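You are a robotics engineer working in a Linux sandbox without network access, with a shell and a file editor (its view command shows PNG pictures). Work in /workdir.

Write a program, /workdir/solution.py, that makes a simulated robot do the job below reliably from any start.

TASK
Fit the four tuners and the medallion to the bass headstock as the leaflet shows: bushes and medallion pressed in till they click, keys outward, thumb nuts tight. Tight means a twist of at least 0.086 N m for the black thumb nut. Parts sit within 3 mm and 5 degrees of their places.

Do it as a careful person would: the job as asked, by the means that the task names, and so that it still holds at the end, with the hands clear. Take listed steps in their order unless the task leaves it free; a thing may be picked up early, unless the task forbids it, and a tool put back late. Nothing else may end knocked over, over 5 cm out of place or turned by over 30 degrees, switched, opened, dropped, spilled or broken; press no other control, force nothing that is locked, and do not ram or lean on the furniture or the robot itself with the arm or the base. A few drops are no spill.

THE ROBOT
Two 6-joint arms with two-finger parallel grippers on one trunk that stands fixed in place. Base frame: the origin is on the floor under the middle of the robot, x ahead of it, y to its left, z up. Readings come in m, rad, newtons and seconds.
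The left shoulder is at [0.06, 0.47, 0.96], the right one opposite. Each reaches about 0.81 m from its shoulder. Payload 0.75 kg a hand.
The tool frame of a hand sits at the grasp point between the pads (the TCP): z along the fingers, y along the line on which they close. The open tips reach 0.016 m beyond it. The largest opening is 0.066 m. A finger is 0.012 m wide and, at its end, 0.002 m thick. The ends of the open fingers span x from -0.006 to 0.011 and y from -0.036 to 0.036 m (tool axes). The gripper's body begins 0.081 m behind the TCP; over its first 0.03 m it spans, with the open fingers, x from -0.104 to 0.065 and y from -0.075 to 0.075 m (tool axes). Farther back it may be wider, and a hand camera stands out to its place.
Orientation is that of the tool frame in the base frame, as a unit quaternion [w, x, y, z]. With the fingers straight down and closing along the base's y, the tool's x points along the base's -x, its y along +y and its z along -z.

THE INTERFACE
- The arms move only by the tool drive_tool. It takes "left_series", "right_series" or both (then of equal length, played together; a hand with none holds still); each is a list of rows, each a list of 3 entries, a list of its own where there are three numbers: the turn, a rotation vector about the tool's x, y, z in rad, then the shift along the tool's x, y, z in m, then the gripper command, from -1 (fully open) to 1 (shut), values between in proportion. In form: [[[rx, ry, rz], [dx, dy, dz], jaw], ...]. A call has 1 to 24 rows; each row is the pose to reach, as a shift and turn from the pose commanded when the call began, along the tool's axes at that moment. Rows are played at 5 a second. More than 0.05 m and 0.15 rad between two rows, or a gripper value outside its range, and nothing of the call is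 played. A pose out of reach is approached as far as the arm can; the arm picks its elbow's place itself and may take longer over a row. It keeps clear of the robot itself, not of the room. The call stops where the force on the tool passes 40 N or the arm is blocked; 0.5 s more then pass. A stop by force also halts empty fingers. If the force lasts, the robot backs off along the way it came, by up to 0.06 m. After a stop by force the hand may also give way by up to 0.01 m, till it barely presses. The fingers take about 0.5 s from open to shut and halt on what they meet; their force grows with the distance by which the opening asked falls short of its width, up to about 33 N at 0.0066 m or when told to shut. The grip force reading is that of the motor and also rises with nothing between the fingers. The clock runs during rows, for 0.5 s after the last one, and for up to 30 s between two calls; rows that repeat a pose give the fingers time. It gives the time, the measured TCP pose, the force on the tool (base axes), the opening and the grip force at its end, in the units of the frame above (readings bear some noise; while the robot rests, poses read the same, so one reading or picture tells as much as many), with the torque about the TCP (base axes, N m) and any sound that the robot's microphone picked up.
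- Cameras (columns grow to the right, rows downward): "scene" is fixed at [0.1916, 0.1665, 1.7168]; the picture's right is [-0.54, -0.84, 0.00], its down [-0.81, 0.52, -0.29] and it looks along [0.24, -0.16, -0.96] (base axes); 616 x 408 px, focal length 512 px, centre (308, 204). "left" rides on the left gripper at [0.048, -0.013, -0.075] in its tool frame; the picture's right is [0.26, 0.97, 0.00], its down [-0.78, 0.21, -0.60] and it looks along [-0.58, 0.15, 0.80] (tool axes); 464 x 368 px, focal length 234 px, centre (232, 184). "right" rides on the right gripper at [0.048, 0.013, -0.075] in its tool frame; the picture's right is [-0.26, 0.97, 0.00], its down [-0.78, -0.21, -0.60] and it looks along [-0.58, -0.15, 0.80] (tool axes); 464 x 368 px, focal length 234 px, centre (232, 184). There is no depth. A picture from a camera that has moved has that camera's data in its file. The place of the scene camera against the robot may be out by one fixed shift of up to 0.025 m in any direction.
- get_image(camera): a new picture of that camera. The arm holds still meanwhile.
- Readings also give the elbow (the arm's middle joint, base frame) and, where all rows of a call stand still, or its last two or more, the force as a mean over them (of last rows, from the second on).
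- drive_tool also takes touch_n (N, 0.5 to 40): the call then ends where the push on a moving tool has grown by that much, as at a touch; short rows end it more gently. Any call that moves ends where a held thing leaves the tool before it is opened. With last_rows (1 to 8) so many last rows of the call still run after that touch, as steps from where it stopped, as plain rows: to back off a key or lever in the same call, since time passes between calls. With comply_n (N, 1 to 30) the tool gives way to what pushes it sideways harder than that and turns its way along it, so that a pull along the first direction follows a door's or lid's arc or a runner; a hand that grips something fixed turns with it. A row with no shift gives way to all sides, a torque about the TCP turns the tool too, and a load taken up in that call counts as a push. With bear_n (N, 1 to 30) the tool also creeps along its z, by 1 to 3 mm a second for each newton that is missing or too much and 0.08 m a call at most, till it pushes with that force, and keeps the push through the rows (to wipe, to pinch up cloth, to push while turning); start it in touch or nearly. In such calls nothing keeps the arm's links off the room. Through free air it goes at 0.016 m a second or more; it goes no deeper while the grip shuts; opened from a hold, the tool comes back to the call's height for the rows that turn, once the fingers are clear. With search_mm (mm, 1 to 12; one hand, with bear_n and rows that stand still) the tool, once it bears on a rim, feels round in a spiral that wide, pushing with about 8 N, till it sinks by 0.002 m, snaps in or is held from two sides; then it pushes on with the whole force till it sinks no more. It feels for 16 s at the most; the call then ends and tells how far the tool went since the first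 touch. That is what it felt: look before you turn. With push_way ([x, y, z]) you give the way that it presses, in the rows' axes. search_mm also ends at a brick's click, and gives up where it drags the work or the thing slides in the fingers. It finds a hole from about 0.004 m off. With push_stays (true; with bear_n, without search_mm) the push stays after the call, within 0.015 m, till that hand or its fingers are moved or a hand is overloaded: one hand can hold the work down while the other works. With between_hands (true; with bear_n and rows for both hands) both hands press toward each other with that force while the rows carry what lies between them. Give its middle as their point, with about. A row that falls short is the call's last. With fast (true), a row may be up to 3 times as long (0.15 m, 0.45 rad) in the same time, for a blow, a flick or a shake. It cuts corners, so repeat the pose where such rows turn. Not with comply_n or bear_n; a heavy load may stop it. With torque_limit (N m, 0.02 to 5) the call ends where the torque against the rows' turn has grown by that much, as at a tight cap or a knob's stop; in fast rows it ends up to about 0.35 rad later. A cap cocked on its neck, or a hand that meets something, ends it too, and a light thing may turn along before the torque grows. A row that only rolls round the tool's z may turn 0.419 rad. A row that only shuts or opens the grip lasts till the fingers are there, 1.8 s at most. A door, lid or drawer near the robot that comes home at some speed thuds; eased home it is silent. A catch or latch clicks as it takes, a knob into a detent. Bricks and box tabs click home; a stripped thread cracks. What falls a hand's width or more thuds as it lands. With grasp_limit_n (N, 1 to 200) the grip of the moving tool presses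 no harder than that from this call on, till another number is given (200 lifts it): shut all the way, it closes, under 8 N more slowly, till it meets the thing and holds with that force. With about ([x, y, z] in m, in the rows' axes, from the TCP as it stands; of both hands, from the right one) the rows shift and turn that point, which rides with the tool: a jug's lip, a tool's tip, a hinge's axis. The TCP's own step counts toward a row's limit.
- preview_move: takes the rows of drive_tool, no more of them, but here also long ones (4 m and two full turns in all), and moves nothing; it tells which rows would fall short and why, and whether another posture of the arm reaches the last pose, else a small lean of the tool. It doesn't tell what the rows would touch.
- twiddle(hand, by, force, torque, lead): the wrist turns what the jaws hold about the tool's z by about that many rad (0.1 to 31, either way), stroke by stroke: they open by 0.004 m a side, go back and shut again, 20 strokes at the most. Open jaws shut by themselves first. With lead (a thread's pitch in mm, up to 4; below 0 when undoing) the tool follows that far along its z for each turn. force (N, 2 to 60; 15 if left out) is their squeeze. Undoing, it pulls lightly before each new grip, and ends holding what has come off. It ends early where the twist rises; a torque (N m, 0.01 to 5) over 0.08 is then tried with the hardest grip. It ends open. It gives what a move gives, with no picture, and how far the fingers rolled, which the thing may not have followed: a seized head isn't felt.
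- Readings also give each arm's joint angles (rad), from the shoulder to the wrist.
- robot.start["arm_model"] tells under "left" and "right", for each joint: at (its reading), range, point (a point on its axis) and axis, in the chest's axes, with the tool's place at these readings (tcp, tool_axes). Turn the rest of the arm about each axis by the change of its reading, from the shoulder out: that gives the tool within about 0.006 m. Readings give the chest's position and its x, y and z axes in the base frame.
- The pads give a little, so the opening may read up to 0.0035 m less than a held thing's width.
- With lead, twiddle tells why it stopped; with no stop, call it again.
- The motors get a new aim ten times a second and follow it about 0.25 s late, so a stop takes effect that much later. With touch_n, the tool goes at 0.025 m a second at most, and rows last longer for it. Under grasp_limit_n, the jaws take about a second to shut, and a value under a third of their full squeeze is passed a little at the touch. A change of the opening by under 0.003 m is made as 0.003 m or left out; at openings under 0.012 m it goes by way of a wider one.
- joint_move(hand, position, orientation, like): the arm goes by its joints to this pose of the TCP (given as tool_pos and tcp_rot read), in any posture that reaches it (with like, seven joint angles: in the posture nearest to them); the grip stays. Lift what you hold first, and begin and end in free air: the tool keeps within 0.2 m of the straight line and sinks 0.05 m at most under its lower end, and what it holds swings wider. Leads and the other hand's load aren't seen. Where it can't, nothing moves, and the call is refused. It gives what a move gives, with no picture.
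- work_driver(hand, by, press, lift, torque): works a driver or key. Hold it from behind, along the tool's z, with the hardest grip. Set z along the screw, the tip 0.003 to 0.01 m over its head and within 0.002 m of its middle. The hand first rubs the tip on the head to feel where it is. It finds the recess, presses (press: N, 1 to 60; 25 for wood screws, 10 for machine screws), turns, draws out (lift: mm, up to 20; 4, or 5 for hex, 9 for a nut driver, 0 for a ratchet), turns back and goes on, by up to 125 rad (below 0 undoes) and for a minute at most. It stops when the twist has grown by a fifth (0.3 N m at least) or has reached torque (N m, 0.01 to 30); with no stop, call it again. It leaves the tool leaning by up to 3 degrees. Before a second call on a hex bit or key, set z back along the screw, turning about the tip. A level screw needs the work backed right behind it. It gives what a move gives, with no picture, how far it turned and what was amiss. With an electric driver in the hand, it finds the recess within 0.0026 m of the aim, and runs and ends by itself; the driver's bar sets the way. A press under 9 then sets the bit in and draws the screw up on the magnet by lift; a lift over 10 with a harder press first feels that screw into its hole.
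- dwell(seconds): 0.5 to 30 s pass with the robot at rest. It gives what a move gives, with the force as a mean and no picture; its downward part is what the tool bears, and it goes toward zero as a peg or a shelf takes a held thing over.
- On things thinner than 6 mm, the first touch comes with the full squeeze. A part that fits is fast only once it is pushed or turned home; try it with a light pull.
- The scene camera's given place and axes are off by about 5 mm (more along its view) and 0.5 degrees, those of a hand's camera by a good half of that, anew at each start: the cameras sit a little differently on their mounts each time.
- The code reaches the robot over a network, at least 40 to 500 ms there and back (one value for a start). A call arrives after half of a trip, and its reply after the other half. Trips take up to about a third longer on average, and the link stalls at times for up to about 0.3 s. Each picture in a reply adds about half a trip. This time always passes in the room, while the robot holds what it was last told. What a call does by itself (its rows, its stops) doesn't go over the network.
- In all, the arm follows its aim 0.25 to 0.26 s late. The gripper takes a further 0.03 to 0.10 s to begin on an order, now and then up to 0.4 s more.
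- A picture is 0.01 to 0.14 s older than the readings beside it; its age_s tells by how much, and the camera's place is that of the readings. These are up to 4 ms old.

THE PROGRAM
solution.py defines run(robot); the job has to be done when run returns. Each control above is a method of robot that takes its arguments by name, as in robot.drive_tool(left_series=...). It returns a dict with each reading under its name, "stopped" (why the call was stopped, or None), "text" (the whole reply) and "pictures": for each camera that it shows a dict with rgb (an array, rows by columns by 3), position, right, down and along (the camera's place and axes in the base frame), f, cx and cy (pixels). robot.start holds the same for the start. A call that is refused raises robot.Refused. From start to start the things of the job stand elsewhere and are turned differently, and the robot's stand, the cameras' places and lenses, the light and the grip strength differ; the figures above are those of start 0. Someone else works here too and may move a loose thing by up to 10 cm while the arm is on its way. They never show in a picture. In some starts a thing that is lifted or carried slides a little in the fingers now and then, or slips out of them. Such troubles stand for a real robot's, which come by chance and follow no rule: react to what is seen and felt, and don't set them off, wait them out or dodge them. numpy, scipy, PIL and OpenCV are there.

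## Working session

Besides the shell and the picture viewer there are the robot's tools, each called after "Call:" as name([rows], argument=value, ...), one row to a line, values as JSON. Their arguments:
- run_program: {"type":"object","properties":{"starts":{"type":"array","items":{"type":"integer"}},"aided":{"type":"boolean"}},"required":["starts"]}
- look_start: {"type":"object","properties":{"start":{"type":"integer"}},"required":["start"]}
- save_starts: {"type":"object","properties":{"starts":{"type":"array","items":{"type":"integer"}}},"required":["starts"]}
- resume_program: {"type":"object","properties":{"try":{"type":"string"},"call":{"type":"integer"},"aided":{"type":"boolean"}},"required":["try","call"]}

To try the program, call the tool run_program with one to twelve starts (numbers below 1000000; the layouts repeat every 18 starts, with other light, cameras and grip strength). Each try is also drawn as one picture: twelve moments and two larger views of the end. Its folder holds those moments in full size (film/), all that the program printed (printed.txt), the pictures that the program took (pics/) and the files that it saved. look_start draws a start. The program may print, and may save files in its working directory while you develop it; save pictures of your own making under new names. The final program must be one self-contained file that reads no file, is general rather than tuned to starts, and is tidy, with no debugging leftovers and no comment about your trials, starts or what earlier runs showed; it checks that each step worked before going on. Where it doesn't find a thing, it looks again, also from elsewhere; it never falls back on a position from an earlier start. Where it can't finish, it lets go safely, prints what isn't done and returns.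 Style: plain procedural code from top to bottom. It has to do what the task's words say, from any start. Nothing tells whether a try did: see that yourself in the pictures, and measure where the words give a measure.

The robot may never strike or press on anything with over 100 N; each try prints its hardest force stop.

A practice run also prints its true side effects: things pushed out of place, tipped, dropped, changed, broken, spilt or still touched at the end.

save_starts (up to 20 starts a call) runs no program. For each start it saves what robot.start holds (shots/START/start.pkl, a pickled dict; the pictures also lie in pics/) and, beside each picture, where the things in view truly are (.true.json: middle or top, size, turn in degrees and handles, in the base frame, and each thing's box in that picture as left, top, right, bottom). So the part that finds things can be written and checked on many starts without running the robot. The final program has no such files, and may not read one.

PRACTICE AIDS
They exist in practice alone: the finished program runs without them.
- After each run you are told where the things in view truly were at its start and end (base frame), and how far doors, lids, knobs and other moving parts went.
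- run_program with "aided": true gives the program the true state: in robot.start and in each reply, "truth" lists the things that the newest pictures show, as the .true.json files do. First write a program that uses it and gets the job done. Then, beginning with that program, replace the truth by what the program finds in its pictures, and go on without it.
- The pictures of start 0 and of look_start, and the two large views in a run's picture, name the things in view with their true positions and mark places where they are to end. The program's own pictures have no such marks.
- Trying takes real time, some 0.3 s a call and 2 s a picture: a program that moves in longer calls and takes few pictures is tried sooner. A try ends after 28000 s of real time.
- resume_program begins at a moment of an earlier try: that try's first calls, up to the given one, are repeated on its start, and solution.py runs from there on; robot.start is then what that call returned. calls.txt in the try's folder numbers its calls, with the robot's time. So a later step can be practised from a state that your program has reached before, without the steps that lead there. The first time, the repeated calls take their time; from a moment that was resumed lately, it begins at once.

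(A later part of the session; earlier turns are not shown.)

```bash
cd /workdir && cat src/g_bush.py src/i_nut.py src/j_post.py src/z_dev.py; cat build.sh dev/full.py dev/x_m.py dev/x_d2.py
```

```text
# ---------------------------------------------------------------- pressing

PROUD = 1.0
NUT_HEAD = 9.5
PEG_HEIGHT = 10
PRESS_FORCES = range(5, 30, 3)


def land_on(hand, top):
    """Sets the fingertips lightly on the middle of a top; tells whether they have got there."""
    for _ in range(4):
        settle(hand, SOLE, top + UP * 2.2 * MM, 0.6 * MM, 0.8 * MM)
        is_borne = feel_down(hand, SOLE, top, 2.7 * MM, 2) < 2.7 * MM
        show('over', hand, SOLE, top)
        if is_borne and norm((where(hand, SOLE) - top)[:2]) < 1.2 * MM:
            return True
        slide(hand, SOLE, where(hand, SOLE) + UP * 3 * MM)
    return False


def bear_down(hand, forces):
    """Pushes harder and harder, till a click or till the fingers skid, and lifts off; gives how far they slid."""
    clicks, q, start, axes = state["clicks"], true_joints(hand), where(hand, SOLE), tool(hand)[1]
    for force in forces:
        stopped = play(hand, [steer(hand, q, np.eye(6)[1], -UP * force)] * 2)
        slip = where(hand, SOLE) - start
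        show('press %d' % force, hand, SOLE, start)
        if stopped or state["clicks"] > clicks or norm(slip[:2]) > 2 * MM or -slip[2] > 4 * MM:
            break
    peek(hand, 'bush', start)
    play(hand, [steer(hand, q)] + [steer(hand, inverse(hand, start + UP * 5 * MM - axes @ SOLE, axes))] * 2)
    return slip * [1, 1, 0]


def press_top(hand, top, forces, gap=0):
    """Presses on a solid top with the fingertips, so far apart; gives how far they slid on it."""
    travel(hand, SOLE, top + UP * 5 * MM, flipped(hand, top, lean_for(hand, top)), gap=gap)
    slip = bear_down(hand, forces) if land_on(hand, top) else np.zeros(3)
    rise(hand)
    return slip


def press_home(seat, offset=0.0, gap=0):
    """Presses on what stands proud at a seat, or at an offset from that; gives how far the fingers slid."""
    hand = state["at work"]
    head = head_in(look_at(hand, spot_on(state["head"], *seat), 0.135), seat)
    return press_top(hand, spot_on(head, *seat) + UP * PROUD * MM + offset, PRESS_FORCES, gap)


def in_bush(seat):
    """The pose of a nut that lies in the bush at a seat."""
    return pose_at(spot_on(state["head"], *seat) + UP * NUT_HEAD * MM)


def press_bush(hand, punch, seat):
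    """Lays the nut that is at punch in a bush and presses on it till the bush clicks."""
    clicks, shift = state["clicks"], np.zeros(3)
    held = grasp_round(hand, "nut", punch, spot_on(state["head"], *seat))
    insert(hand, "nut", held, seat, seat[2] + PROUD, NUT_HEAD - 1)
    for _ in range(8):
        slip = press_home(seat, UP * NUT_HEAD * MM + shift, 8 * MM)
        if state["clicks"] > clicks:
            return
        shift = np.clip(shift - 0.4 * slip, -MM, MM)
    print("A bush stands at its seat, but was not heard to click.")


def put_on_peg(hand, held, home):
    """Stands a held nut where it was found."""
    foot = spot_on(home, z=-LENGTHS["nut"])
    for patience in range(8, 24, 3):
        hover(hand, "nut", held, foot + UP * PEG_HEIGHT * MM)
        held = check_hold(hand, take(hand), "nut", held)
        if feel_down(hand, spot_on(held, z=-LENGTHS["nut"]), foot, 0, patience, PUSHES["nut"]) > -3 * MM:
            set_gap(hand, NUT_GAP)
            state["loose"]["nut"].append(home)
            peek(hand, 'nut', foot)
            return rise(hand)
    raise RuntimeError("the nut does not go back onto its peg")


def find_punch(hand):
    """The pose of a nut that has been left in a bush, or None."""
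    for pose in map(in_bush, SEATS["bush"]):
        shots = look_across(hand, spot_on(pose), 0.135)
        if is_loose("nut", shots, sight(shots, "nut", pose, 3 * MM)[0]):
            return pose
    return None


def press_bushes():
    """Presses the bushes home with a thumb nut for a punch: fingertips would skid off their thin rims."""
    to_do, hand, home = list(SEATS["bush"]), None, None
    for _ in range(6):
        try:
            let_go()
            punch = find_punch(hand) if hand else None
            if hand and punch is None:
                clear_headstock()
            if punch is None:
                hand, home = next_part("nut", SEATS["nut"][0])
                punch = home
            while to_do:
                press_bush(hand, punch, to_do[0])
                mark("bush", to_do[0])
                punch = in_bush(to_do.pop(0))
            return put_on_peg(hand, grasp_round(hand, "nut", punch, spot_on(home)), home)
        except RuntimeError as mishap:
            print(f"Trouble with pressing the bushes: {mishap}")
            dbg('MISHAP', mishap)
    raise RuntimeError("the bushes could not be pressed home")


# ---------------------------------------------------------------- the thumb nuts

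NUT_GAP = 0.031
ROLL_LIMIT = 2.75
ROLL_STIFFNESS = 8.0
THREAD = 37.0
TWIST = 0.21


def stroke(hand, angle):
    """Rolls the hand about the line from the wrist to the pads; tells whether the nut withstood that."""
    centre, axes = where(hand, PAD), tool(hand)[1]
    line_of_roll = (PAD + UP * HAND_LENGTH) / norm(PAD + UP * HAND_LENGTH)
    frames = [axes @ rot(line_of_roll * part) for part in np.linspace(0, angle, int(angle / 0.135) + 2)]
    aims = [steer(hand, inverse(hand, centre - frame @ PAD, frame), 0, -2 * UP) for frame in frames]
    return bool(play(hand, aims, torque_limit=0.025 + 0.12 * np.arccos(-axes[2, 2])))


def regrip(hand, place, roll, squeeze, heading=0.0):
    """Lets go of a nut, rolls the hand above it and takes hold again, as upright as the reach allows."""
    lean = np.arccos(-reaching(hand, place, 8 * DEG, PAD, 0.582)[2, 2])
    axes = attitude(bearing(hand, place) + heading, lean, roll)
    above = steer(hand, inverse(hand, place + UP * 0.016 - axes @ PAD, axes))
    set_gap(hand, NUT_GAP)
    play(hand, [np.r_[above[:5], aim(hand)[5]]] * 2 + [above])
    slide(hand, PAD, place, axes, 0.008)
    settle(hand, PAD, place, 0.7 * MM, 1 * MM)
    if set_gap(hand, 0, grasp_limit_n=squeeze) < 12 * MM:
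        raise RuntimeError("the nut is not on its stud")
    show('regrip lean %.0f' % (lean / DEG), hand, PAD, place)


def is_tight(hand, place):
    """Twists a nut about its own axis in small steps; tells whether it stands firm against that."""
    regrip(hand, place, 0.0, 200, 0.3)
    centre, axes = where(hand, PAD), tool(hand)[1]
    twist, firm = 0.0, 0
    for _ in range(30):
        turned = rotvec(axes @ tool(hand)[1].T)[2]
        frame = rot_z(-turned - TWIST / ROLL_STIFFNESS * (1.2 if twist > 0.85 * TWIST else 1.5)) @ axes
        q = inverse(hand, centre - frame @ PAD, frame)
        if turned > 0.6 or play(hand, [steer(hand, q, (q - true_joints(hand)) * np.eye(6)[0])] * 2):
            return False
        twist = (q[5] - true_joints(hand)[5]) * ROLL_STIFFNESS
        dbg('twist %.2f %.2f %.3f' % (twist, -reading(hand, 'ft_torque')[2], turned))
        firm += twist > 0.75 * TWIST
        if firm == 5:
            return True
    return False


def screw_down(seat):
    """Turns a nut down to its seat, stroke by stroke; tells whether it has got tight.

    The first strokes start with both pads level, so that the nut meets its thread straight.
    """
    top = spot_on(state["head"], *seat)
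    hand = nearer_hand(top)
    top = spot_on(head_in(look_at(hand, top, 0.135), seat), *seat)
    travel(hand, PAD, top + UP * 0.015, flipped(hand, top, lean_for(hand, top)), gap=NUT_GAP)
    turned = state["turned"]
    for _ in range(22):
        half = np.clip((THREAD - turned) / 2, 0.6, ROLL_LIMIT)
        first, last = (-0.25, 0.3) if turned < 0.8 else (-0.25, half) if turned < 1.5 else (-half, half)
        place = top - UP * (0.7 + 4.8 * min(turned / THREAD, 1)) * MM
        regrip(hand, place, first, 14)
        stopped = stroke(hand, last - first)
        turned = state["turned"] = turned + true_joints(hand)[5] - first
        show('turned %.1f' % turned, hand, PAD, place)
        peek(hand, 'nut', place)
        if (turned > THREAD - 0.3 or stopped and turned > THREAD / 2) and is_tight(hand, place):
            set_gap(hand, NUT_GAP)
            peek(hand, 'nut', place)
            rise(hand)
            return True
    return False




# ---------------------------------------------------------------- the string posts

DABS = [[(0, 0), (-1.5, 0)], [(-0.5, 0), (-2, 0), (1, 0)], [(-0.5, 0.8), (-0.5, -0.8)], [(-0.5, -0.8), (-1.5, 0.8)]]


def post_profile(ray, outward):
    """The outline of an upright post, seen along a ray, as far as the fingers leave it free."""
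    ahead = ray * [1, 1, 0] / norm(ray[:2])
    across = np.cross(ahead, UP) * np.sign(np.cross(ahead, UP) @ outward)
    edges = [(1, 10.8, z) for z in range(9)] + [(side, 6.6, z) for side in (1, -1) for z in np.r_[18:33, 43:49:0.5]]
    sides = [[(side * radius * across - z * UP) * MM, side * across, UP, ANY] for side, radius, z in edges]
    foot, gear = ring(6.3, ANY, z=-49), ring(10.8, ANY)
    return np.r_[sides, foot[foot[:, 1] @ ahead < 0], gear[(gear[:, 1] @ ahead > 0) & (gear[:, 1] @ across > 0)]]


def check_swing(hand, held, leeway):
    """Gives a post's pose in the tool frame, anew if the other hand's camera shows it swung by more than leeway."""
    other, top = other_than(hand), where(hand, spot_on(held))
    outward = rot_z(np.arctan2(*tool(hand)[1][1::-1, 2]))[:, 0]
    guesses = np.mgrid[-4:4.1:0.4, -3:3.1:1.5, -25:25:0.4].reshape(3, -1).T
    shifts = guesses[:, :2] @ [outward, UP] * MM
    turns = Rotation.from_rotvec(guesses[:, 2:] * np.cross(outward, UP) * DEG).as_matrix()
    scores = 0
    try:
        look_from_side(other, top - UP * 0.02)
        for height in (26, 17, 8):
            slide(hand, spot_on(held), top + UP * height * MM)
            shot, here = {**take(other), "slack": state["side slack"][other]}, where(hand, spot_on(held))
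            shape = post_profile(here - camera(shot)[0], outward)
            pixels, onward = (project(shot, camera(shot), here + shifts[:, None] + points @ turns.transpose(0, 2, 1))
                              for points in (shape[:, 0], shape[:, 0] + shape[:, 2] * 1e-4))
            scores -= np.mean(edges_at(shot, pixels) * np.exp(-2j * np.angle((onward - pixels) @ [1, 1j])), 1).real
            LOG[-1]['post'] = (here, outward)
    finally:
        park(other)
    dbg('swing', guesses[scores.argmax()], round(scores.max() / 3, 2), truth('post', here))
    seen = pose_at(spot_on(held), tool(hand)[1].T @ turns[scores.argmax()])
    return seen if norm(seen[:3, 2] - held[:3, 2]) > leeway else held


def lower_post(hand, held, place, attempt):
    """Dabs a post's foot on a few spots till it drops into its bush, and lowers it there; gives how far it sank."""
    foot, axes = spot_on(held, z=-LENGTHS["post"]), flipped(hand, place, np.arccos(-held[2, 2]))
    for x, y in DABS[attempt % len(DABS)]:
        spot = place + flipped(hand, place, 0) @ [x, y, 0] * MM
        slide(hand, foot, spot + UP * 4 * MM, axes)
        settle(hand, foot, spot + UP * 2.5 * MM, 0.5 * MM, 1.2 * MM, 3)
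        dbg('dab', x, y)
        if feel_down(hand, foot, spot, 5 * MM, 3) > 3.5 * MM:
            return feel_down(hand, foot, np.r_[where(hand, foot)[:2], place[2]], DEPTHS["post"] * MM, 8, PUSHES["post"])
        nudge(hand, foot, UP * 4 * MM)
        peek(hand, 'post', spot)
    return 0.0


import pickle, sys
np.set_printoptions(precision=2, suppress=True, linewidth=200)
LOG = []
class Counted:
    def __init__(s, robot): s.robot = robot; s.n = 0; s.truth = None; s.Refused = robot.Refused
    def __getattr__(s, name):
        def call(**k):
            r = getattr(s.robot, name)(**k); s.n += 1
            if name == 'get_image' and r.get('heard'): dbg('HEARD in picture', r['heard'])
            if name == 'get_image': s.truth = r.get('truth'); s.raw = r['pictures'][k['camera']]['rgb']
            return r
        return call
_begin = begin
def begin(robot): _begin(robot); state["robot"] = Counted(robot)
_run = run
def run(robot):
    try: _run(robot)
    finally: save()
_take = take
TAG = ['']
def take(hand):
    s = _take(hand); r = state['robot']
    LOG.append({**s, 'rgb': np.array(r.raw, np.uint8), 'n': r.n, 'truth': r.truth, 'tag': TAG[0]})
    return s
MOVES = []
_play = play
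def play(hand, aims, gap=None, **o):
    q0 = true_joints(hand); a0 = aim(hand); r = _play(hand, aims, gap, **o)
    MOVES.append(dict(hand=hand, n=state['robot'].n, q0=q0, a0=a0, a=aim(hand), q=true_joints(hand), rows=len(aims), F=reading(hand, 'wrist_force'), T=reading(hand, 'ft_torque'), t=state['reading']['time'], tag=TAG[0]))
    if r: dbg('STOP', r)
    if state['reading'].get('heard'): dbg('HEARD', state['reading']['heard'])
    return r
def keep(): return {k: v for k, v in state.items() if k not in ('robot', 'reading', 'shots')}
def save(): pickle.dump((keep(), LOG), open('log.pkl', 'wb')); pickle.dump(MOVES, open('moves.pkl', 'wb'))
def checkpoint(name):
    TAG[0] = name
    pickle.dump({**keep(), 'reading': {k: v for k, v in state['reading'].items() if k != 'pictures'}}, open(f'ck_{state["robot"].n}.pkl', 'wb')); dbg('CHECKPOINT', name)
def restore(robot, run, n):
    begin(robot); state.update(pickle.load(open(f'/workdir/runs/{run}/ck_{n}.pkl', 'rb'))); state['robot'].n = n; fix()
def fix():
    H = state.get('head')
    if H is not None and H.ndim == 1: state['head'] = pose_at(H[:3], rot_z(H[3]))
def P6(p, ref=np.eye(4)):
    p = np.linalg.inv(ref) @ p; return np.r_[spot_on(p) / MM, rotvec(p[:3, :3]) / DEG].round(1)
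def load(run):
    import glob
    a = run.split(':'); st, L = pickle.load(open(sorted(glob.glob(f'/workdir/runs/{int(a[0]):03d}_*' + ('t' + a[1] if a[1:] else '')))[0] + '/log.pkl', 'rb'))
    state.clear(); state["drift"] = {h: np.zeros(6) for h in HANDS}; state.update(st); fix()
    for s in L: s['raw'] = s['rgb']; s['rgb'] = cv2.GaussianBlur(s['rgb'].astype(np.float32), (0, 0), 0.7)
    return L
def show(t, h, point=None, ref=None):
    p = where(h, TIP if point is None else point); A = rot_z(bearing(h, p)); r = state['reading']
    dbg(t, ((p - ref) @ A * 1e3).round(1), 'F', (reading(h, 'wrist_force') @ A).round().astype(int), 'gap', reading(h, 'finger_gap'))
def extra():
    return ' | '.join(l for l in state['reading']['text'].split('\n') if not l.startswith(('time', 'left_', 'right_', 'chest', 'left joints', 'right joints', 'stops so far')))
def truth(name, near):
    T = [t for t in state['robot'].truth or [] if name in t['name']]
    if not T: return ''
    t = min(T, key=lambda t: norm(t['centre'] - near[:3])); return f"truth {t['centre']} tilt {t['tilt']} yaw {t['yaw']}"
def peek(h, name, near):
    if state['robot'].truth is not None: take(h); dbg('peek', truth(name, near))
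def dbg(*a):
    if 'robot' not in state: return print(*a)
    with open('dbg.txt', 'a') as f: print(state['robot'].n, '%.0fs' % state['reading']['time'], *a, file=f)
def observer(h='right'):
    p = np.array([0.47, -0.06, 0.87]) if h == 'right' else np.array([0.44, 0.17, 0.86])
    R = attitude(bearing(h, p) + SIDE[h] * -0.6, 22 * DEG, 0); swing(h, p + [-0.05, 0.08 * SIDE[h], 0.1], R); swing(h, p, R)
def tilt_of(pose): return np.arccos(np.clip(pose[2, 2], -1, 1))
#!/bin/bash
cd /workdir; cat src/[a-y]_*.py src/z_dev.py > dev/lib.py; cp dev/lib.py solution.py; cat >> solution.py



def _run(robot):
    begin(robot)
    for hand in HANDS: reset_aim(hand)
    for hand in HANDS: park(hand)
    find_headstock()
    survey({'medallion': 1, 'nut': 4}, SHOULDER['right'])
    seat = SEATS['medallion'][0]; checkpoint('medallion')
    hand, pose = next_part('medallion', seat)
    held = grasp_round(hand, 'medallion', pose, spot_on(state['head'], *seat))
    rng = np.random.default_rng(int(abs(state['head'][0, 3]) * 1e7))
    for off in (0, 0, 1.2, 1.2, 1.8):
        o = rot_z(rng.uniform(0, 6.3))[:, 0] * off * MM; dbg('TRIAL', off)
        for attempt in range(4):
            place = spot_on(state['head'], *seat[:2]); hover(hand, 'medallion', held, place); shot = take(hand)
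            held, place = check_hold(hand, shot, 'medallion', held), spot_on(head_in(shot, seat), *seat[:2])
            sunk = lower_medallion(hand, held, place + o, attempt); dbg('SUNK', round(sunk / MM, 1))
            if sunk > 2.5 * MM: break
        nudge(hand, TIP, UP * 4 * MM); nudge(hand, TIP, UP * 4 * MM)
    insert(hand, 'medallion', held, seat, 0, DEPTHS['medallion'])
    for k in range(4):
        checkpoint('drop%d' % k)
        hand, pose = next_part('nut', SEATS['nut'][k])
        held = grasp_round(hand, 'nut', pose, spot_on(state['head']))
        p = where(hand, TIP)
        if k == 3: travel(hand, spot_on(held, z=-19), spot_on(state['head'], 0, -10, 25), flipped(hand, spot_on(state['head']), 22 * DEG))
        else: slide(hand, TIP, p + np.r_[rng.normal(0, 2, 2), -rng.uniform(0, 25)] * MM)
        p = where(hand, TIP); set_gap(hand, 0.02); state['robot'].dwell(seconds=2)
        look_at(hand, np.r_[p[:2], level(-30)], 0.22)
        T = [t for t in state['robot'].truth if 'nut' in t['name']]
        dbg('DROPPED', p.round(3), [(t['centre'], t['tilt']) for t in T if t['tilt'] > 3 or abs(t['centre'][2] - 0.766) > 0.002])
        state['loose']['nut'] = state['loose']['nut'][:3 - k]
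    checkpoint('views')
    seen = []
    for x, y, lean in BENCH_VIEWS:
        target = spot_on(state['head'], x, y, -30)
        look_at(HANDS[int(target[1] < 0)], target, 0.22, lean * DEG)
        for t in state['robot'].truth:
            if 'nut' in t['name'] and t['centre'][2] > 0.7 and all(norm(np.subtract(t['centre'], s)) > 0.005 for s in seen): seen.append(np.array(t['centre']))
    for k, c in enumerate(seen):
        checkpoint('across%d' % k); hand = min(HANDS, key=lambda h: norm(c - SHOULDER[h]))
        look_across(hand, c, 0.15); dbg('LIES', truth('nut', c))

KIND, HEADS, RUN, CALL = 'KKK', {'nut': 8, 'medallion': 3.8}, 'RRR', NNN
def _run(robot):
    restore(robot, RUN, CALL); kind = KIND
    checkpoint('drift')
    hand, pose = next_part(kind, SEATS['nut'][0] if kind == 'nut' else SEATS[kind][0]); hand = 'left'; call_in(hand)
    home = pose
    for seat, off in zip(SEATS['bush'], [(1.2, 0), (-1.2, 0), (0, 1.2), (0, 0)]):
        held = grasp_round(hand, kind, pose, seat)
        top = spot_on(state['head'], *seat) + UP * MM
        hover(hand, kind, held, top)
        shot = take(hand)
        held, top = check_hold(hand, shot, kind, held), spot_on(head_in(shot, seat), *seat) + UP * MM
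        feel_down(hand, spot_on(held, z=-HEADS[kind]), top, 0, 2)
        set_gap(hand, 0.028); slide(hand, SOLE, where(hand, SOLE) + UP * 0.014)
        crown = top + UP * HEADS[kind] * MM
        axes = flipped(hand, top, lean_for(hand, top))
        travel(hand, SOLE, crown + UP * 5 * MM, axes, gap=0.0086)
        shot = take(hand); dbg(truth(kind, top), truth('bush', top))
        top = spot_on(head_in(shot, seat), *seat) + UP * MM; crown = top + UP * HEADS[kind] * MM
        clicks = state['clicks']
        for o in (off, (0, 0), (0, 0)):
            state['aside'][hand] = 0
            if land_on(hand, crown + flipped(hand, top, 0) @ np.r_[o, 0] * MM, 0.8 * MM):
                bear_down(hand, range(5, 30, 3), 1.5 * MM)
            if state['clicks'] > clicks: break
        rise(hand)
        pose = pose_at(crown - UP * MM)
    held = grasp_round(hand, kind, pose, seat)
    checkpoint('back')
    place = spot_on(home, z=-LENGTHS[kind])
    hover(hand, kind, held, place + UP * 10 * MM)
    held = check_hold(hand, take(hand), kind, held)
    feel_down(hand, spot_on(held, z=-LENGTHS[kind]), place, 0, 8, 2.5)
    set_gap(hand, 0.027); rise(hand); peek(hand, kind, place)
```

```bash
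cd /workdir && cat src/c_see.py src/e_survey.py
```

```text
# ---------------------------------------------------------------- shapes
# A shape is a list of edge points, each with its outward normal, its tangent and the colour
# in which the inside exceeds the outside. A thing's pose is a 4 x 4 matrix.

BRIGHT = np.array([0.4, 0.5, 0.1])
DARK = -BRIGHT
ANY = np.zeros(3)


def curve(points, tangents, z, tint):
    """A level outline in mm, running anticlockwise round its inside."""
    tangents = np.c_[tangents / norm(tangents)[:, None], np.zeros(len(points))]
    points = np.c_[points, np.full(len(points), z)] * MM
    return np.stack([points, np.cross(tangents, UP), tangents, np.tile(tint, (len(points), 1))], 1)


def ring(radius, tint, centre=(0, 0), z=0, count=32):
    angles = np.arange(count) * 2 * np.pi / count
    spokes = np.c_[np.cos(angles), np.sin(angles)]
    return curve(centre + spokes * radius, spokes[:, ::-1] * [-1, 1] * radius, z, tint)


def line(a, b, tint, z=0, count=12):
    return curve(np.linspace(a, b, count), np.tile(np.subtract(b, a), (count, 1)), z, tint)


def smooth_outline(points, tint, z=0):
    lengths = np.r_[0, np.cumsum(norm(np.diff(points, axis=0)))]
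    spline, along = CubicSpline(lengths, points), np.arange(2, lengths[-1] - 2, 3)
    return curve(spline(along), spline(along, 1), z, tint)


def pose_at(place, axes=np.eye(3)):
    return np.block([[axes, np.reshape(place, (3, 1))], [np.zeros(3), 1]])


def posed(shape, pose):
    result = shape.copy()
    result[:, :3] = shape[:, :3] @ pose[:3, :3].T
    result[:, 0] += pose[:3, 3]
    return result


def spot_on(pose, x=0, y=0, z=0):
    """The place of a thing's point, given in mm along its own axes."""
    return pose[:3] @ [x * MM, y * MM, z * MM, 1]


def turn_of(pose):
    return np.arctan2(pose[1, 0], pose[0, 0])


def moved(pose, step):
    """A pose shifted by the first three numbers and turned about its origin by the last three."""
    return pose_at(spot_on(pose) + step[:3], rot(step[3:]) @ pose[:3, :3])


HOLES = np.array([[21, 25], [21, -45], [-21, 45], [-21, -25]])
HOLE_RADIUS = 8.85
MEDALLION_HOLE = np.array([0, -87])
HEAD_OUTLINE = smooth_outline([
    (-21, -104.2), (-22.7, -93.9), (-26.5, -86.5), (-33.8, -80.1), (-38.7, -72.5), (-41.1, -62.5), (-41.9, -50),
    (-42.4, -25), (-42.6, 0), (-42.6, 30), (-42.9, 50), (-43, 60), (-42.3, 68.8), (-39.7, 76.2), (-34.5, 80.8),
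    (-26.3, 82.5), (-15.1, 80.7), (-3.7, 80.2), (6.2, 81.8), (16.2, 83.6), (27.5, 82.4), (34.4, 79.8), (39.6, 74.9),
    (42.1, 68.7), (43.1, 60), (42.9, 50), (42.6, 30), (42.6, 0), (42.6, -25), (42.3, -50), (41.6, -62.5),
    (38.9, -72.8), (33.2, -81), (26.4, -87), (22.6, -94), (20.9, -104.2)], ANY)
HOLE_RINGS = {tuple(hole): ring(HOLE_RADIUS, DARK, hole) for hole in HOLES}
HOLE_RINGS[tuple(MEDALLION_HOLE)] = ring(2.8, DARK, MEDALLION_HOLE, count=12)
ALL_HOLES = np.concatenate(list(HOLE_RINGS.values()))
BARE_HEAD = np.r_[HEAD_OUTLINE, ALL_HOLES]

STUD_OFFSET = 23.05
STUD_HEIGHT = 14
WORM = (0, -16.5, 6.5)
KEY_EDGE = np.array([(-14, 4), (-11, 9.6), (-6.5, 14.6), (0, 16.5), (7, 13.6), (11.8, 7.3)])
KEY_MIDDLE = np.array([49, -16.5, 7.5])
KEY_OUTLINE = smooth_outline(np.r_[KEY_EDGE * [1, -1], [(13.3, 0)], KEY_EDGE[::-1]], ANY)
KEY = np.r_[KEY_OUTLINE, line((-33, -2.2), (-18, -2.2), ANY, -1, 8), line((-18, 2.2), (-33, 2.2), ANY, -1, 8)]
PLATE = np.concatenate([
    line((15, -10), (15, 28), ANY, count=16), line((11, 32), (-11, 32), ANY), line((-15, 28), (-15, -10), ANY, count=16),
    ring(9.2, ANY), ring(2.65, ANY, (0, STUD_OFFSET), count=12), posed(KEY_OUTLINE, pose_at(KEY_MIDDLE * MM))])

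FINGER_EDGES = [((8.8, 3.38, 13.18), (14.98, 16.34, -16.9), 20),
                ((-2.61, 0.39, 11.63), (-24.25, 6.45, -46.97), 28),
                ((5.8, 0.04, 15.9), (1.26, 0.03, 15.7), 4)]
FINGER_BODIES = [[(8.2, 0, 16), (8.2, 2.2, 16), (-1.2, 0, 16), (-28, 7.5, -57), (20, 5.4, -38), (19.5, 25.8, -39),
                  (20, 34, -57), (20, 7, -57)],
                 [(x, y, z) for y in (6, 24.5) for x, z in ((20, -37), (26, -42), (29.6, -47.5), (29.5, -53), (15, -75))]]


def finger_shape(gap):
    rows = []
    for side in (1, -1):
        for a, b, count in FINGER_EDGES:
            for point in np.linspace(a, b, count):
                rows.append([(point + [0, gap / 2 / MM, 0]) * MM, point - [3, 4, -15], np.subtract(b, a), DARK]
                            * np.array([[1, side, 1]] * 3 + [[1, 1, 1]]))
    rows = np.array(rows)
    rows[:, 1:3] /= norm(rows[:, 1:3])[..., None]
    return rows


# ---------------------------------------------------------------- pictures

def mount(hand):
    """The place and axes of a hand's camera in the tool frame."""
    errors = state["errors"][hand]
    along = np.array([-0.5766, 0.1545 * SIDE[hand], 0.8023])
    right = np.cross(along, UP) / norm(along[:2])
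    return ([0.048, -0.0128 * SIDE[hand], -0.075] + errors[6:9],
            rot(errors[9:]) @ np.array([right, np.cross(along, right), along]).T)


def take(hand):
    picture = listen(state["robot"].get_image(camera=hand))["pictures"][hand]
    return {"hand": hand, "q": read_joints(hand), "gap": float(reading(hand, "finger_gap")), "slack": np.zeros(6),
            "rgb": cv2.GaussianBlur(np.asarray(picture["rgb"], np.float32), (0, 0), 0.7),
            "f": picture["f"], "centre": np.array([picture["cx"], picture["cy"]]) - 0.5}


def shot_chain(shot):
    return chain(shot["hand"], shot["q"] + state["errors"][shot["hand"]][:6] + shot["slack"])


def camera(shot):
    place, axes, _ = shot_chain(shot)
    offset, turn = mount(shot["hand"])
    return place + axes @ offset, axes @ turn


def project(shot, eye, points):
    seen = (points - eye[0]) @ eye[1]
    return seen[..., :2] / np.maximum(seen[..., 2:], 0.004) * shot["f"] + shot["centre"]


def on_level(shot, pixels, z):
    """Where the rays through some pixels meet the height z."""
    origin, axes = camera(shot)
    rays = np.c_[(pixels - shot["centre"]) / shot["f"], np.ones(len(pixels))] @ axes.T
    return origin + rays * (z - origin[2]) / np.minimum(rays[:, 2:], -0.05)


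def sample(image, pixels, how=cv2.INTER_LINEAR):
    return cv2.remap(image, pixels.astype(np.float32), None, how)


def clear_view(shot):
    """A mask of the pixels that the fingers leave free."""
    free = np.ones(shot["rgb"].shape[:2], np.uint8)
    for side in (1, -1):
        for body in FINGER_BODIES:
            corners = (np.array(body) * MM + [0, shot["gap"] / 2, 0]) * [1, side, 1]
            pixels = project(shot, mount(shot["hand"]), corners)
            cv2.fillConvexPoly(free, cv2.convexHull(pixels.round().astype(np.int32)), 0)
    return cv2.erode(free, np.ones((5, 5), np.uint8), borderValue=0)


def outline_pixels(shot, eye, shape):
    """A shape's points in a picture, with their outward normals there."""
    pixels = project(shot, eye, shape[:, 0])
    across = (project(shot, eye, shape[:, 0] + shape[:, 2] * 1e-4) - pixels)[:, ::-1] * [1, -1]
    outward = project(shot, eye, shape[:, 0] + shape[:, 1] * 1e-4) - pixels
    return pixels, across * (np.sign(np.sum(across * outward, 1)) / (norm(across) + 1e-12))[:, None]


def trace(shot, eye, shape, reach, free):
    """Seeks each point's edge within reach pixels: gives the points found, their pixels and their normals."""
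    pixels, normals = outline_pixels(shot, eye, shape)
    steps = np.arange(-reach - 1, reach + 1.01, 0.25)
    grid = pixels[:, None] + normals[:, None] * steps[:, None]
    colours = sample(shot["rgb"], grid, cv2.INTER_CUBIC)
    drop = colours[:, :-6] - colours[:, 6:]
    tints = shape[:, 3]
    strength = np.where(tints.any(1)[:, None], np.einsum("nsc,nc->ns", drop, tints), norm(drop) * 0.6)
    peak = strength[:, 1:-1].argmax(1) + 1
    before, best, after = (strength[np.arange(len(peak)), peak + k] for k in (-1, 0, 1))
    shift = steps[peak + 3] + 0.125 * (before - after) / np.minimum(before - 2 * best + after, -1e-9)
    found = (best >= before) & (best >= after) & (best > 6) & sample(free, grid, cv2.INTER_NEAREST).all(1)
    return found, (pixels + normals * shift[:, None])[found], normals[found]


def misfit(shot, eye, points, pixels, normals):
    """How far points lie off their edges, in pixels, and how that grows as they shift."""
    seen = (points - eye[0]) @ eye[1]
    slope = np.c_[normals, -np.sum(normals * seen[:, :2], 1) / seen[:, 2]] * shot["f"] / seen[:, 2:]
    return np.sum((project(shot, eye, points) - pixels) * normals, 1), slope @ eye[1].T


def about(origin, points, slope):
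    """How the misfit grows as the points shift together and turn about origin."""
    return np.c_[slope, np.cross(points - origin, slope)]


def trust(miss):
    """Weights that leave stray edges out of a fit."""
    scale = max(0.3, 2 * np.median(abs(miss))) if len(miss) else 1
    return 4 / (1 + (miss / scale)**2)


# ---------------------------------------------------------------- looking round

def reaching(hand, place, least=0.0, point=np.zeros(3), reach=EASY_REACH):
    """The working attitude with the least lean that brings a point of the tool to a place."""
    for lean in np.arange(least, 50 * DEG, DEG):
        axes = flipped(hand, place, lean)
        if norm(wrist_of(hand, place - axes @ point, axes)) <= reach:
            break
    return axes


def in_view(hand, distance, column=0.0):
    """The point of the tool frame that the camera shows just beyond the fingertips, at a distance."""
    offset, view = mount(hand)
    return offset + view @ [column, -0.37, 0.93] * distance


def viewpoint(hand, target, distance, lean=25 * DEG, turn=0.0, column=0.0):
    """The joint angles at which the camera shows target just beyond the fingertips."""
    point = in_view(hand, distance, column)
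    for extra in np.arange(0, 40 * DEG, DEG):
        axes = flipped(hand, target, lean + extra) @ rot_z(SIDE[hand] * turn)
        place = target - axes @ point
        axes = flipped(hand, place, lean + extra) @ rot_z(SIDE[hand] * turn)
        if norm(wrist_of(hand, target - axes @ point, axes)) <= REACH:
            break
    return inverse(hand, target - axes @ point, axes)


def look_at(hand, *view):
    call_in(hand)
    swing(hand, *forward(hand, viewpoint(hand, *view)), gap=FULL_GAP)
    return take(hand)


def look_across(hand, target, distance):
    """Takes three shots of a target between which only the first joint turns, so that they show heights truly."""
    call_in(hand)
    middle, shots = viewpoint(hand, target, distance), []
    step = np.eye(6)[0] * 0.2 * distance / norm((target - SHOULDER[hand])[:2])
    for count in (-1.3, -1, 0, 1):
        swing(hand, *forward(hand, middle + count * step), gap=FULL_GAP)
        if count >= -1:
            shots.append(take(hand))
    return shots


def look_from_side(hand, target):
    """Brings a hand's camera to where it sees the other hand's fingers from the side when they are at target."""
    lean = flipped(other_than(hand), target, np.pi / 2)[:, 2]
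    axes = attitude(np.arctan2(lean[1], lean[0]) - SIDE[hand] * np.pi / 2, 62 * DEG, np.pi)
    swing(hand, target - axes @ in_view(hand, 0.19), axes, gap=FULL_GAP)


def park(hand):
    """Moves a hand up and aside, out of the other's way."""
    place = SHOULDER[hand] + [0.34, -0.14 * SIDE[hand], 0.02]
    swing(hand, place, flipped(hand, place, 10 * DEG))


def call_in(hand):
    """Makes room for a hand."""
    if state["at work"] != hand:
        park(state["at work"])
    state["at work"] = hand


SEARCH_PLACES = np.array([(x, y, 0.99) for x in (0.48, 0.43, 0.52, 0.35) for y in (0.12, 0.17, 0.07, 0.24, 0.0, -0.08)])
HEAD_VIEWS = [(0.23, 22, 0, 0), (0.2, 40, 0, 0), (0.19, 25, 0, 0.4), (0.19, 25, 0, -0.4), (0.19, 10, 60, 0),
              (0.17, 0, 0, 0), (0.15, 28, 0, 0), (0.15, 12, 0, 0)]


def first_view(hand):
    """A shot that shows the headstock's holes, or None."""
    call_in(hand)
    for attempt, place in enumerate(SEARCH_PLACES):
        if "head" in state:
            shot = look_at(hand, spot_on(state["head"]), 0.24 - 0.02 * (attempt % 4), 27 * DEG, 0, 0.2 * np.sin(attempt))
        else:
            swing(hand, place, reaching(hand, place, 28 * DEG, reach=REACH))
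            shot = take(hand)
        calibrate_mount(hand, [shot])
        if mark_holes(shot):
            return shot
    return None


def slack_in(shot):
    """How far the joints have given way in the posture of a shot of the bare headstock."""
    rough = sweep([shot], BARE_HEAD, spot_on(state["head"]), 0.02, [turn_of(state["head"])])[0]
    seen = refine([shot], ALL_HOLES, rough, np.repeat([5 * MM, 1.5 * DEG], 3), (5, 3, 2, 2))
    pose = state["head"] @ np.linalg.inv(seen) @ pose_at(*shot_chain(shot)[:2])
    dbg('SIDE', P6(seen, state["head"]), match([shot], posed(BARE_HEAD, seen)))
    return wrap(inverse(shot["hand"], spot_on(pose), pose[:3, :3]) - shot["q"] - state["errors"][shot["hand"]][:6])


def find_headstock():
    """Finds the headstock and calibrates both arms on it."""
    shots, side_shots = [], []
    for hand in HANDS:
        own = [first_view(hand)]
        if own[0] is None:
            raise RuntimeError("the headstock is not to be seen")
        shots += own
        for distance, lean, turn, column in HEAD_VIEWS:
            adjust(shots)
            own.append(look_at(hand, spot_on(state["head"]), distance, lean * DEG, turn * DEG, column))
            if mark_holes(own[-1]):
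                shots.append(own[-1])
        set_gap(hand, 22 * MM)
        calibrate_mount(hand, own[::-1] + [take(hand)])
        adjust(shots)
        look_from_side(hand, spot_on(state["head"], z=45))
        side_shots.append(take(hand))
    state["head"] = max(state["head"], state["head"] @ pose_at(np.zeros(3), rot_z(np.pi)),
                        key=lambda pose: match(shots, posed(BARE_HEAD, pose)))
    calibrate_arms(shots)
    for shot in side_shots:
        state["side slack"][shot["hand"]] = slack_in(shot)
    dbg('CAL', P6(state["head"], pose_at([0.533, 0.063, 0.784])), np.array([np.median(abs(s['miss'])) for s in shots]), state['errors']['left'][:6] / DEG, state['errors']['right'][:6] / DEG)


def edge_directions(image):
    """How clearly each pixel lies on an edge, as a complex number at twice the angle of the edge's normal."""
    slope = (cv2.Sobel(image, -1, 1, 0) + 1j * cv2.Sobel(image, -1, 0, 1)) / 8
    return np.sum(slope**2, 2) / (np.sum(abs(slope)**2, 2) + 60)


def edges_at(shot, pixels):
    if "edges" not in shot:
        edges = edge_directions(shot["rgb"])
        shot["edges"] = np.dstack([edges.real, edges.imag])
    return sample(shot["edges"], pixels) @ [1, 1j]


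def match(shots, shape):
    """How well the edges in some shots run along a placed shape, where it is in view: 1 at the best."""
    total, count = 0, 0
    for shot in shots:
        pixels, normals = outline_pixels(shot, camera(shot), shape)
        free = sample(clear_view(shot), pixels[None], cv2.INTER_NEAREST)
        total += np.sum(free * edges_at(shot, pixels[None]) * (normals @ [1, -1j])**2).real
        count += max(free.sum(), 0.4 * len(shape))
    return total / count


def sweep(shots, shape, centre, radius, turns=(0.0,), count=1):
    """The poses near centre, and at its height, at which a shape best matches the edges in some shots."""
    pitch = max(0.5 * MM, 0.8 * norm(centre - camera(shots[0])[0]) / shots[0]["f"])
    size = norm(shape[:, 0, :2]).max()
    half = int((radius + size) / pitch) + 6
    grid = centre + np.dstack([*np.meshgrid(*[np.arange(-half, half + 1)] * 2), np.zeros((2 * half + 1,) * 2)]) * pitch
    views = []
    for shot in shots:
        pixels = project(shot, camera(shot), grid)
        free = cv2.erode(sample(clear_view(shot), pixels, cv2.INTER_NEAREST), np.ones((3, 3)))
        views.append((shot, camera(shot), edge_directions(sample(shot["rgb"], pixels, cv2.INTER_CUBIC)) * free))
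    best, best_turn = np.full(grid.shape[:2], -np.inf), np.zeros(grid.shape[:2])
    for turn in turns:
        model, score = posed(shape, pose_at(centre, rot_z(turn))), 0
        for shot, eye, edges in views:
            flat = on_level(shot, project(shot, eye, model[:, 0]), centre[2]) - centre
            cells = (flat[:, :2] / pitch).round().astype(int)
            span = abs(cells).max()
            stencil = np.zeros((2 * span + 1,) * 2, np.complex64)
            np.add.at(stencil, (cells[:, 1] + span, cells[:, 0] + span), (model[:, 1, :2] @ [1, 1j])**2)
            score += cv2.filter2D(edges.real, -1, stencil.real) + cv2.filter2D(edges.imag, -1, stencil.imag)
        best_turn[score > best] = turn
        best = np.maximum(best, score)
    best[norm(grid - centre) > radius] = -np.inf
    found = []
    while len(found) < count and best.max() > -np.inf:
        cell = np.unravel_index(best.argmax(), best.shape)
        found.append(pose_at(grid[cell], rot_z(best_turn[cell])))
        best[norm(grid - grid[cell]) < min(size, 0.02)] = -np.inf
    return found


RESTING = np.r_[3 * MM, 3 * MM, 0.03 * MM, 0.05 * DEG, 0.05 * DEG, 5 * DEG]


def refine(shots, shape, pose, doubt=RESTING, reaches=(3, 2, 1.5)):
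    """Fits a thing's pose to its edges in some shots, starting from a pose that is about right."""
    change, doubt = np.zeros(6), np.array(doubt)**-2.0
    views = [(shot, camera(shot), clear_view(shot)) for shot in shots]
    for reach in reaches:
        matrix, pull, model = np.diag(doubt), doubt * change, posed(shape, moved(pose, change))
        for shot, eye, free in views:
            found, pixels, normals = trace(shot, eye, model, reach, free)
            miss, slope = misfit(shot, eye, model[found, 0], pixels, normals)
            rows = about(spot_on(pose) + change[:3], model[found, 0], slope)
            matrix += rows.T * trust(miss) @ rows
            pull += rows.T * trust(miss) @ miss
        change -= np.linalg.solve(matrix, pull)
    return moved(pose, change)
```

```bash
cd /workdir && cat src/d_cal.py; cat dev/d.py dev/ev.sh dev/vis.py dev/ed.py; cat dev/final.py
```

```text
# ---------------------------------------------------------------- calibration

def calibrate_mount(hand, shots):
    """Finds how the camera sits on the hand from the outline of the fingers."""
    errors = state["errors"][hand]
    errors[6:] = 0
    first = shots[0]
    shape, eye = finger_shape(first["gap"]), mount(hand)
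    normals = outline_pixels(first, eye, shape)[1] * 3
    shifts = np.mgrid[-11:12, -10:11, -14:15].reshape(3, -1).T * MM
    pixels = project(first, eye, shape[:, 0] - shifts[:, None])
    light = np.log(first["rgb"] @ BRIGHT + 10)
    contrast = sample(light, pixels + normals) - sample(light, pixels - normals)
    errors[6:9] = shifts[np.clip(contrast, 0, 0.9).sum(1).argmax()]
    doubt = np.repeat([0.005, 0.005], 3)**-2.0
    inside = cv2.erode(np.ones(light.shape, np.uint8), np.ones((5, 5)), borderValue=0)
    for reach in (7, 5, 3, 2, 2):
        matrix, pull, eye = np.diag(doubt), doubt * errors[6:], mount(hand)
        for shot in shots:
            shape = finger_shape(shot["gap"])
            found, pixels, normals = trace(shot, eye, shape, reach, inside)
            miss, slope = misfit(shot, eye, shape[found, 0], pixels, normals)
            rows = -about(eye[0], shape[found, 0], slope)
            matrix += rows.T * trust(miss) @ rows
            pull += rows.T * trust(miss) @ miss
        errors[6:] -= np.linalg.solve(matrix, pull)


def dark_spots(shot):
    """The centres and radii, in pixels, of round dark spots on a light ground."""
    grey = shot["rgb"][..., :2].mean(2)
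    ground = cv2.morphologyEx(grey, cv2.MORPH_CLOSE, np.ones((41, 41), np.uint8))
    spots = []
    for level in (0.62, 0.72, 0.52, 0.8):
        for contour in cv2.findContours((grey < level * ground).astype(np.uint8), cv2.RETR_LIST, cv2.CHAIN_APPROX_NONE)[0]:
            if 18 <= len(contour) <= 160 and cv2.contourArea(contour, True) < 0:
                (x, y), (narrow, wide), _ = cv2.fitEllipse(contour)
                is_round = narrow > 0.5 * wide and abs(cv2.contourArea(contour) / (np.pi * narrow * wide / 4) - 1) < 0.04
                if is_round and all(np.hypot(x - a, y - b) > r for a, b, r in spots):
                    spots.append((x, y, wide / 2))
    return np.array(spots).reshape(-1, 3)


def spot_head(shot):
    """Finds the headstock by the pattern of its four holes: gives its pose and the holes' pixels, or None."""
    spots, eye = dark_spots(shot), camera(shot)
    flat = (on_level(shot, spots[:, :2], eye[0][2] - 1) - eye[0])[:, :2] @ [1, 1j]
    pattern = HOLES @ [1, 1j] * MM
    best, best_cost = None, np.inf
    for i, j in np.argwhere(~np.eye(len(spots), dtype=bool)):
        factor, middle = (flat[i] - flat[j]) / (pattern[1] - pattern[2]), (flat[i] + flat[j]) / 2
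        drop = 1 / abs(factor)
        gaps = abs((middle + factor * pattern)[:, None] - flat) * drop
        if gaps.min(1).max() > 7 * MM:
            continue
        pose = pose_at(eye[0] + drop * np.array([middle.real, middle.imag, -1]), rot_z(np.angle(factor)))
        holes = spots[gaps.argmin(1)]
        depths = (np.array([spot_on(pose, *hole) for hole in HOLES]) - eye[0]) @ eye[1][:, 2]
        if abs(holes[:, 2] * depths / shot["f"] / MM / HOLE_RADIUS - 1.03).max() > 0.3:
            continue
        probes = np.array([[spot_on(pose, x, y) for x in range(-12, 13, 4)] for y in (0, -100, 100)])
        face, neck, beyond = np.median(sample(shot["rgb"], project(shot, eye, probes)), 1)
        cost = gaps.min(1).max() / MM + (norm(neck - face) - norm(beyond - face)) / 10
        if cost < best_cost:
            best, best_cost = (pose, holes[:, :2]), cost
    return best


def adjust(shots):
    """Fits the joints' errors and the headstock's pose to all that the shots show of the headstock."""
    doubt = np.r_[np.tile([1, 1, 1, 3, 3, 3], 2) * DEG, 1, 1, 1, 1]**-2.0
    slack_doubt = (np.repeat([0.05, 0.15], 3) * DEG)**-2.0
    for _ in range(4):
        matrix = np.diag(doubt)
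        pull = doubt * np.r_[state["errors"]["left"][:6], state["errors"]["right"][:6], np.zeros(4)]
        own_fits = []
        for shot in shots:
            marks, pixels, normals = shot["marks"]
            points = spot_on(state["head"]) + marks @ state["head"][:3, :3].T
            place, _, jacobian = shot_chain(shot)
            miss, slope = misfit(shot, camera(shot), points, pixels, normals)
            weights = trust(miss)
            own = -about(place, points, slope) @ jacobian
            rows = np.c_[own * (shot["hand"] == "left"), own * (shot["hand"] == "right"),
                         about(spot_on(state["head"]), points, slope)[:, [0, 1, 2, 5]]]
            own_matrix = own.T * weights @ own + np.diag(slack_doubt)
            link = own.T * weights @ rows
            own_step = np.linalg.solve(own_matrix, own.T * weights @ miss + slack_doubt * shot["slack"])
            own_link = np.linalg.solve(own_matrix, link)
            matrix += rows.T * weights @ rows - link.T @ own_link
            pull += rows.T * weights @ miss - link.T @ own_step
            own_fits.append((own_step, own_link))
            shot["miss"] = miss
        step = -np.linalg.solve(matrix, pull)
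        state["errors"]["left"][:6] += step[:6]
        state["errors"]["right"][:6] += step[6:12]
        state["head"] = moved(state["head"], np.r_[step[12:15], 0, 0, step[15]])
        for shot, (own_step, own_link) in zip(shots, own_fits):
            shot["slack"] -= own_step + own_link @ step


def match_holes(shot):
    """Pairs the holes, where they are expected but for a common shift, with dark spots."""
    spots, eye = dark_spots(shot), camera(shot)
    places = np.array([spot_on(state["head"], *hole) for hole in HOLES])
    expected = project(shot, eye, places)
    radii = HOLE_RADIUS * MM * shot["f"] / ((places - eye[0]) @ eye[1][:, 2])
    shifts = spots[:, :2] - expected[:, None]
    alike = (abs(spots[:, 2] / radii[:, None] - 1.03) < 0.3) & (norm(shifts) < 50)
    pairings = [np.argwhere(alike & (norm(shifts - shift) < 0.8 * radii[:, None])) for shift in shifts[alike]]
    pairs = max(pairings, key=len, default=np.zeros((0, 2), int))
    return pairs[:, 0], spots[pairs[:, 1], :2]


def mark_holes(shot):
    """Notes where a shot shows the headstock's holes; tells whether it does."""
    sighting = spot_head(shot)
    if sighting and norm(spot_on(sighting[0]) - spot_on(state.setdefault("head", sighting[0]))) < 0.08:
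        pose, pixels = sighting
        holes = np.arange(4)[::1 if abs(wrap(turn_of(pose) - turn_of(state["head"]))) < np.pi / 2 else -1]
    elif "head" in state:
        holes, pixels = match_holes(shot)
    else:
        return False
    marks = np.c_[HOLES * MM, np.zeros(4)][holes]
    shot["marks"] = (np.repeat(marks, 2, 0), np.repeat(pixels, 2, 0), np.tile(np.eye(2), (len(holes), 1)))
    return len(holes) >= 3


def calibrate_arms(shots):
    for reach in (8, 4, 2, 2):
        for shot in shots:
            found, pixels, normals = trace(shot, camera(shot), posed(ALL_HOLES, state["head"]), reach, clear_view(shot))
            shot["marks"] = (ALL_HOLES[found, 0], pixels, normals)
        adjust(shots)
import sys,re,glob
a=sys.argv[1].split(':');lo=int(sys.argv[2]) if sys.argv[2:] else 0;hi=int(sys.argv[3]) if sys.argv[3:] else 1e9
last=None;out=[]
for l in open(f'/workdir/runs/{int(a[0]):03d}_start{a[1]}/dbg.txt'):
    l=re.sub(r'\s+',' ',l).replace('[ ','[').replace(' ]',']').replace('; the commanded pose is now the measured one','').replace('-0. ','0 ').replace('-0.]','0]').replace('. ',' ').replace('.]',']').replace(' 0 0 0 0]',']').replace('truth ','').strip()
    w=l.split()
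    if not lo<=int(w[0])<=hi or w[2]=='regrip': continue
    k=w[2]
    if k=='peck': t=re.search(r'\[.*?\]',l).group(0).strip('[]').split()[2]
    elif k=='twist': t=w[3][1:]+'/'+w[4][1:]
    elif k=='turned': t=w[3]
    elif k=='press': t=w[3]+re.search(r'\[.*?\]',l).group(0)
    elif k=='peek' and last=='turned': k='turned';t='(z%s t%s y%s)'%(w[5][3:-1],w[7],w[9]) if w[3:] else ''
    elif k=='STOP' and 'torque grew' in l: k='turned';t='STOP'
    else: out.append(l);last=None;continue
    if k==last: out[-1]+=' '+t
    else: out.append(f'{w[0]} {w[1]} {k} {t}')
    last=k
print('\n'.join(out))
#!/bin/bash
for d in /workdir/runs/$(printf %03d $1)_start*; do echo "== ${d##*start}: $(grep -E "MISHAP|STOP|GONE|GAVE|HEARD|WRONG|NOTE" $d/dbg.txt | grep -v "torque grew" | grep -v "HEARD snap$" | sed -E 's/; the commanded.*//; s/\(the readings.*//; s/stopped in //; s/ hand\)/)/; s/ [0-9]+s / /; s/the force on the tool passed its limit at //; s/the held thing //' | grep -v "MISHAP row" | tr -s ' ' | head -${2:-8} | tr '\n' '|')"; done
from lib import *
from mont import mont
def draw(s,shapes=(),scale=1,centre=None,half=60,eye=None):
    eye=camera(s) if eye is None else eye
    im=s['raw'][...,::-1];o=np.zeros(2)
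    if centre is not None:
        c=project(s,eye,np.array(centre)) if len(centre)==3 else np.array(centre);o=(c-half).round();im=cv2.warpAffine(im,np.array([[1,0,-o[0]],[0,1,-o[1]]],float),(2*half,2*half))
    im=cv2.resize(im,None,fx=scale,fy=scale,interpolation=cv2.INTER_CUBIC if scale>1 else cv2.INTER_AREA)
    for k,sh in enumerate(shapes):
        for u in project(s,eye,sh[:,0] if sh.ndim==3 else sh):
            u=(u-o+0.5)*scale-0.5
            if abs(u).max()<5000: cv2.circle(im,(int(round(u[0])),int(round(u[1]))),1 if scale>1.9 else 0,[(0,255,0),(0,0,255),(255,0,255),(255,0,0)][k%4],-1)
    cv2.putText(im,f"{s['n']} {s['tag']}",(3,12),0,0.4,(0,255,0),1)
    return im
def out(ims,cols): mont(ims,'/workdir/v/m.png',cols)
def sub(f,*pairs):
    f='/workdir/src/'+f.replace('.py','')+'.py';s=open(f).read()
    for a,b in zip(pairs[::2],pairs[1::2]):
        assert a in s,(f,a)
        s=s.replace(a,b)
    open(f,'w').write(s)
def setdef(f,name,text):
    import re
    f='/workdir/src/'+f.replace('.py','')+'.py';s=open(f).read()
    m=re.search(r'^def '+name+r'\(.*?(?=^\S|\Z)',s,re.S|re.M);assert m,name
    body=m.group(0);tail=body[len(body.rstrip()):]
    s=s[:m.start()]+(text.strip('\n')+tail if text else '')+s[m.end():]
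    open(f,'w').write(s)
import glob,re
s=''.join(open(f).read().strip('\n')+'\n\n\n' for f in sorted(glob.glob('/workdir/src/[a-y]_*.py')))
s=re.sub(r'^ *(dbg|show|peek|checkpoint)\(.*\n|^ *if .*: dbg\(.*\n|^ *(LOG|TAG)\[.*\n','',s,flags=re.M)
s=re.sub(r'\n{4,}','\n\n\n',s).rstrip('\n')+'\n'
open('/workdir/solution.py','w').write(s)
compile(s,'solution.py','exec')
import ast,builtins
t=ast.parse(s); defined=set(dir(builtins))
used={n.id for n in ast.walk(t) if isinstance(n,ast.Name) and isinstance(n.ctx,ast.Load)}
top=set()
for n in t.body:
    if isinstance(n,ast.FunctionDef): top.add(n.name)
    elif isinstance(n,(ast.Import,ast.ImportFrom)): top|={a.asname or a.name for a in n.names}
    else: top|={m.id for m in ast.walk(n) if isinstance(m,ast.Name) and isinstance(m.ctx,ast.Store)}
for f in t.body:
    if isinstance(f,ast.FunctionDef):
        loc={m.id for m in ast.walk(f) if isinstance(m,ast.Name) and isinstance(m.ctx,ast.Store)}|{m.arg for m in ast.walk(f) if isinstance(m,ast.arg)}|{m.name for m in ast.walk(f) if isinstance(m,(ast.FunctionDef,ast.ExceptHandler))}
        u={m.id for m in ast.walk(f) if isinstance(m,ast.Name) and isinstance(m.ctx,ast.Load)}
        if u-loc-top-defined: print('undefined',f.name,u-loc-top-defined)
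        if loc-u-{f.name,'_',None}: print('unused local',f.name,loc-u-{f.name,'_',None})
print('unused',top-used,'lines',s.count('\n'),'long',[i+1 for i,l in enumerate(s.split('\n')) if len(l)>125])
```

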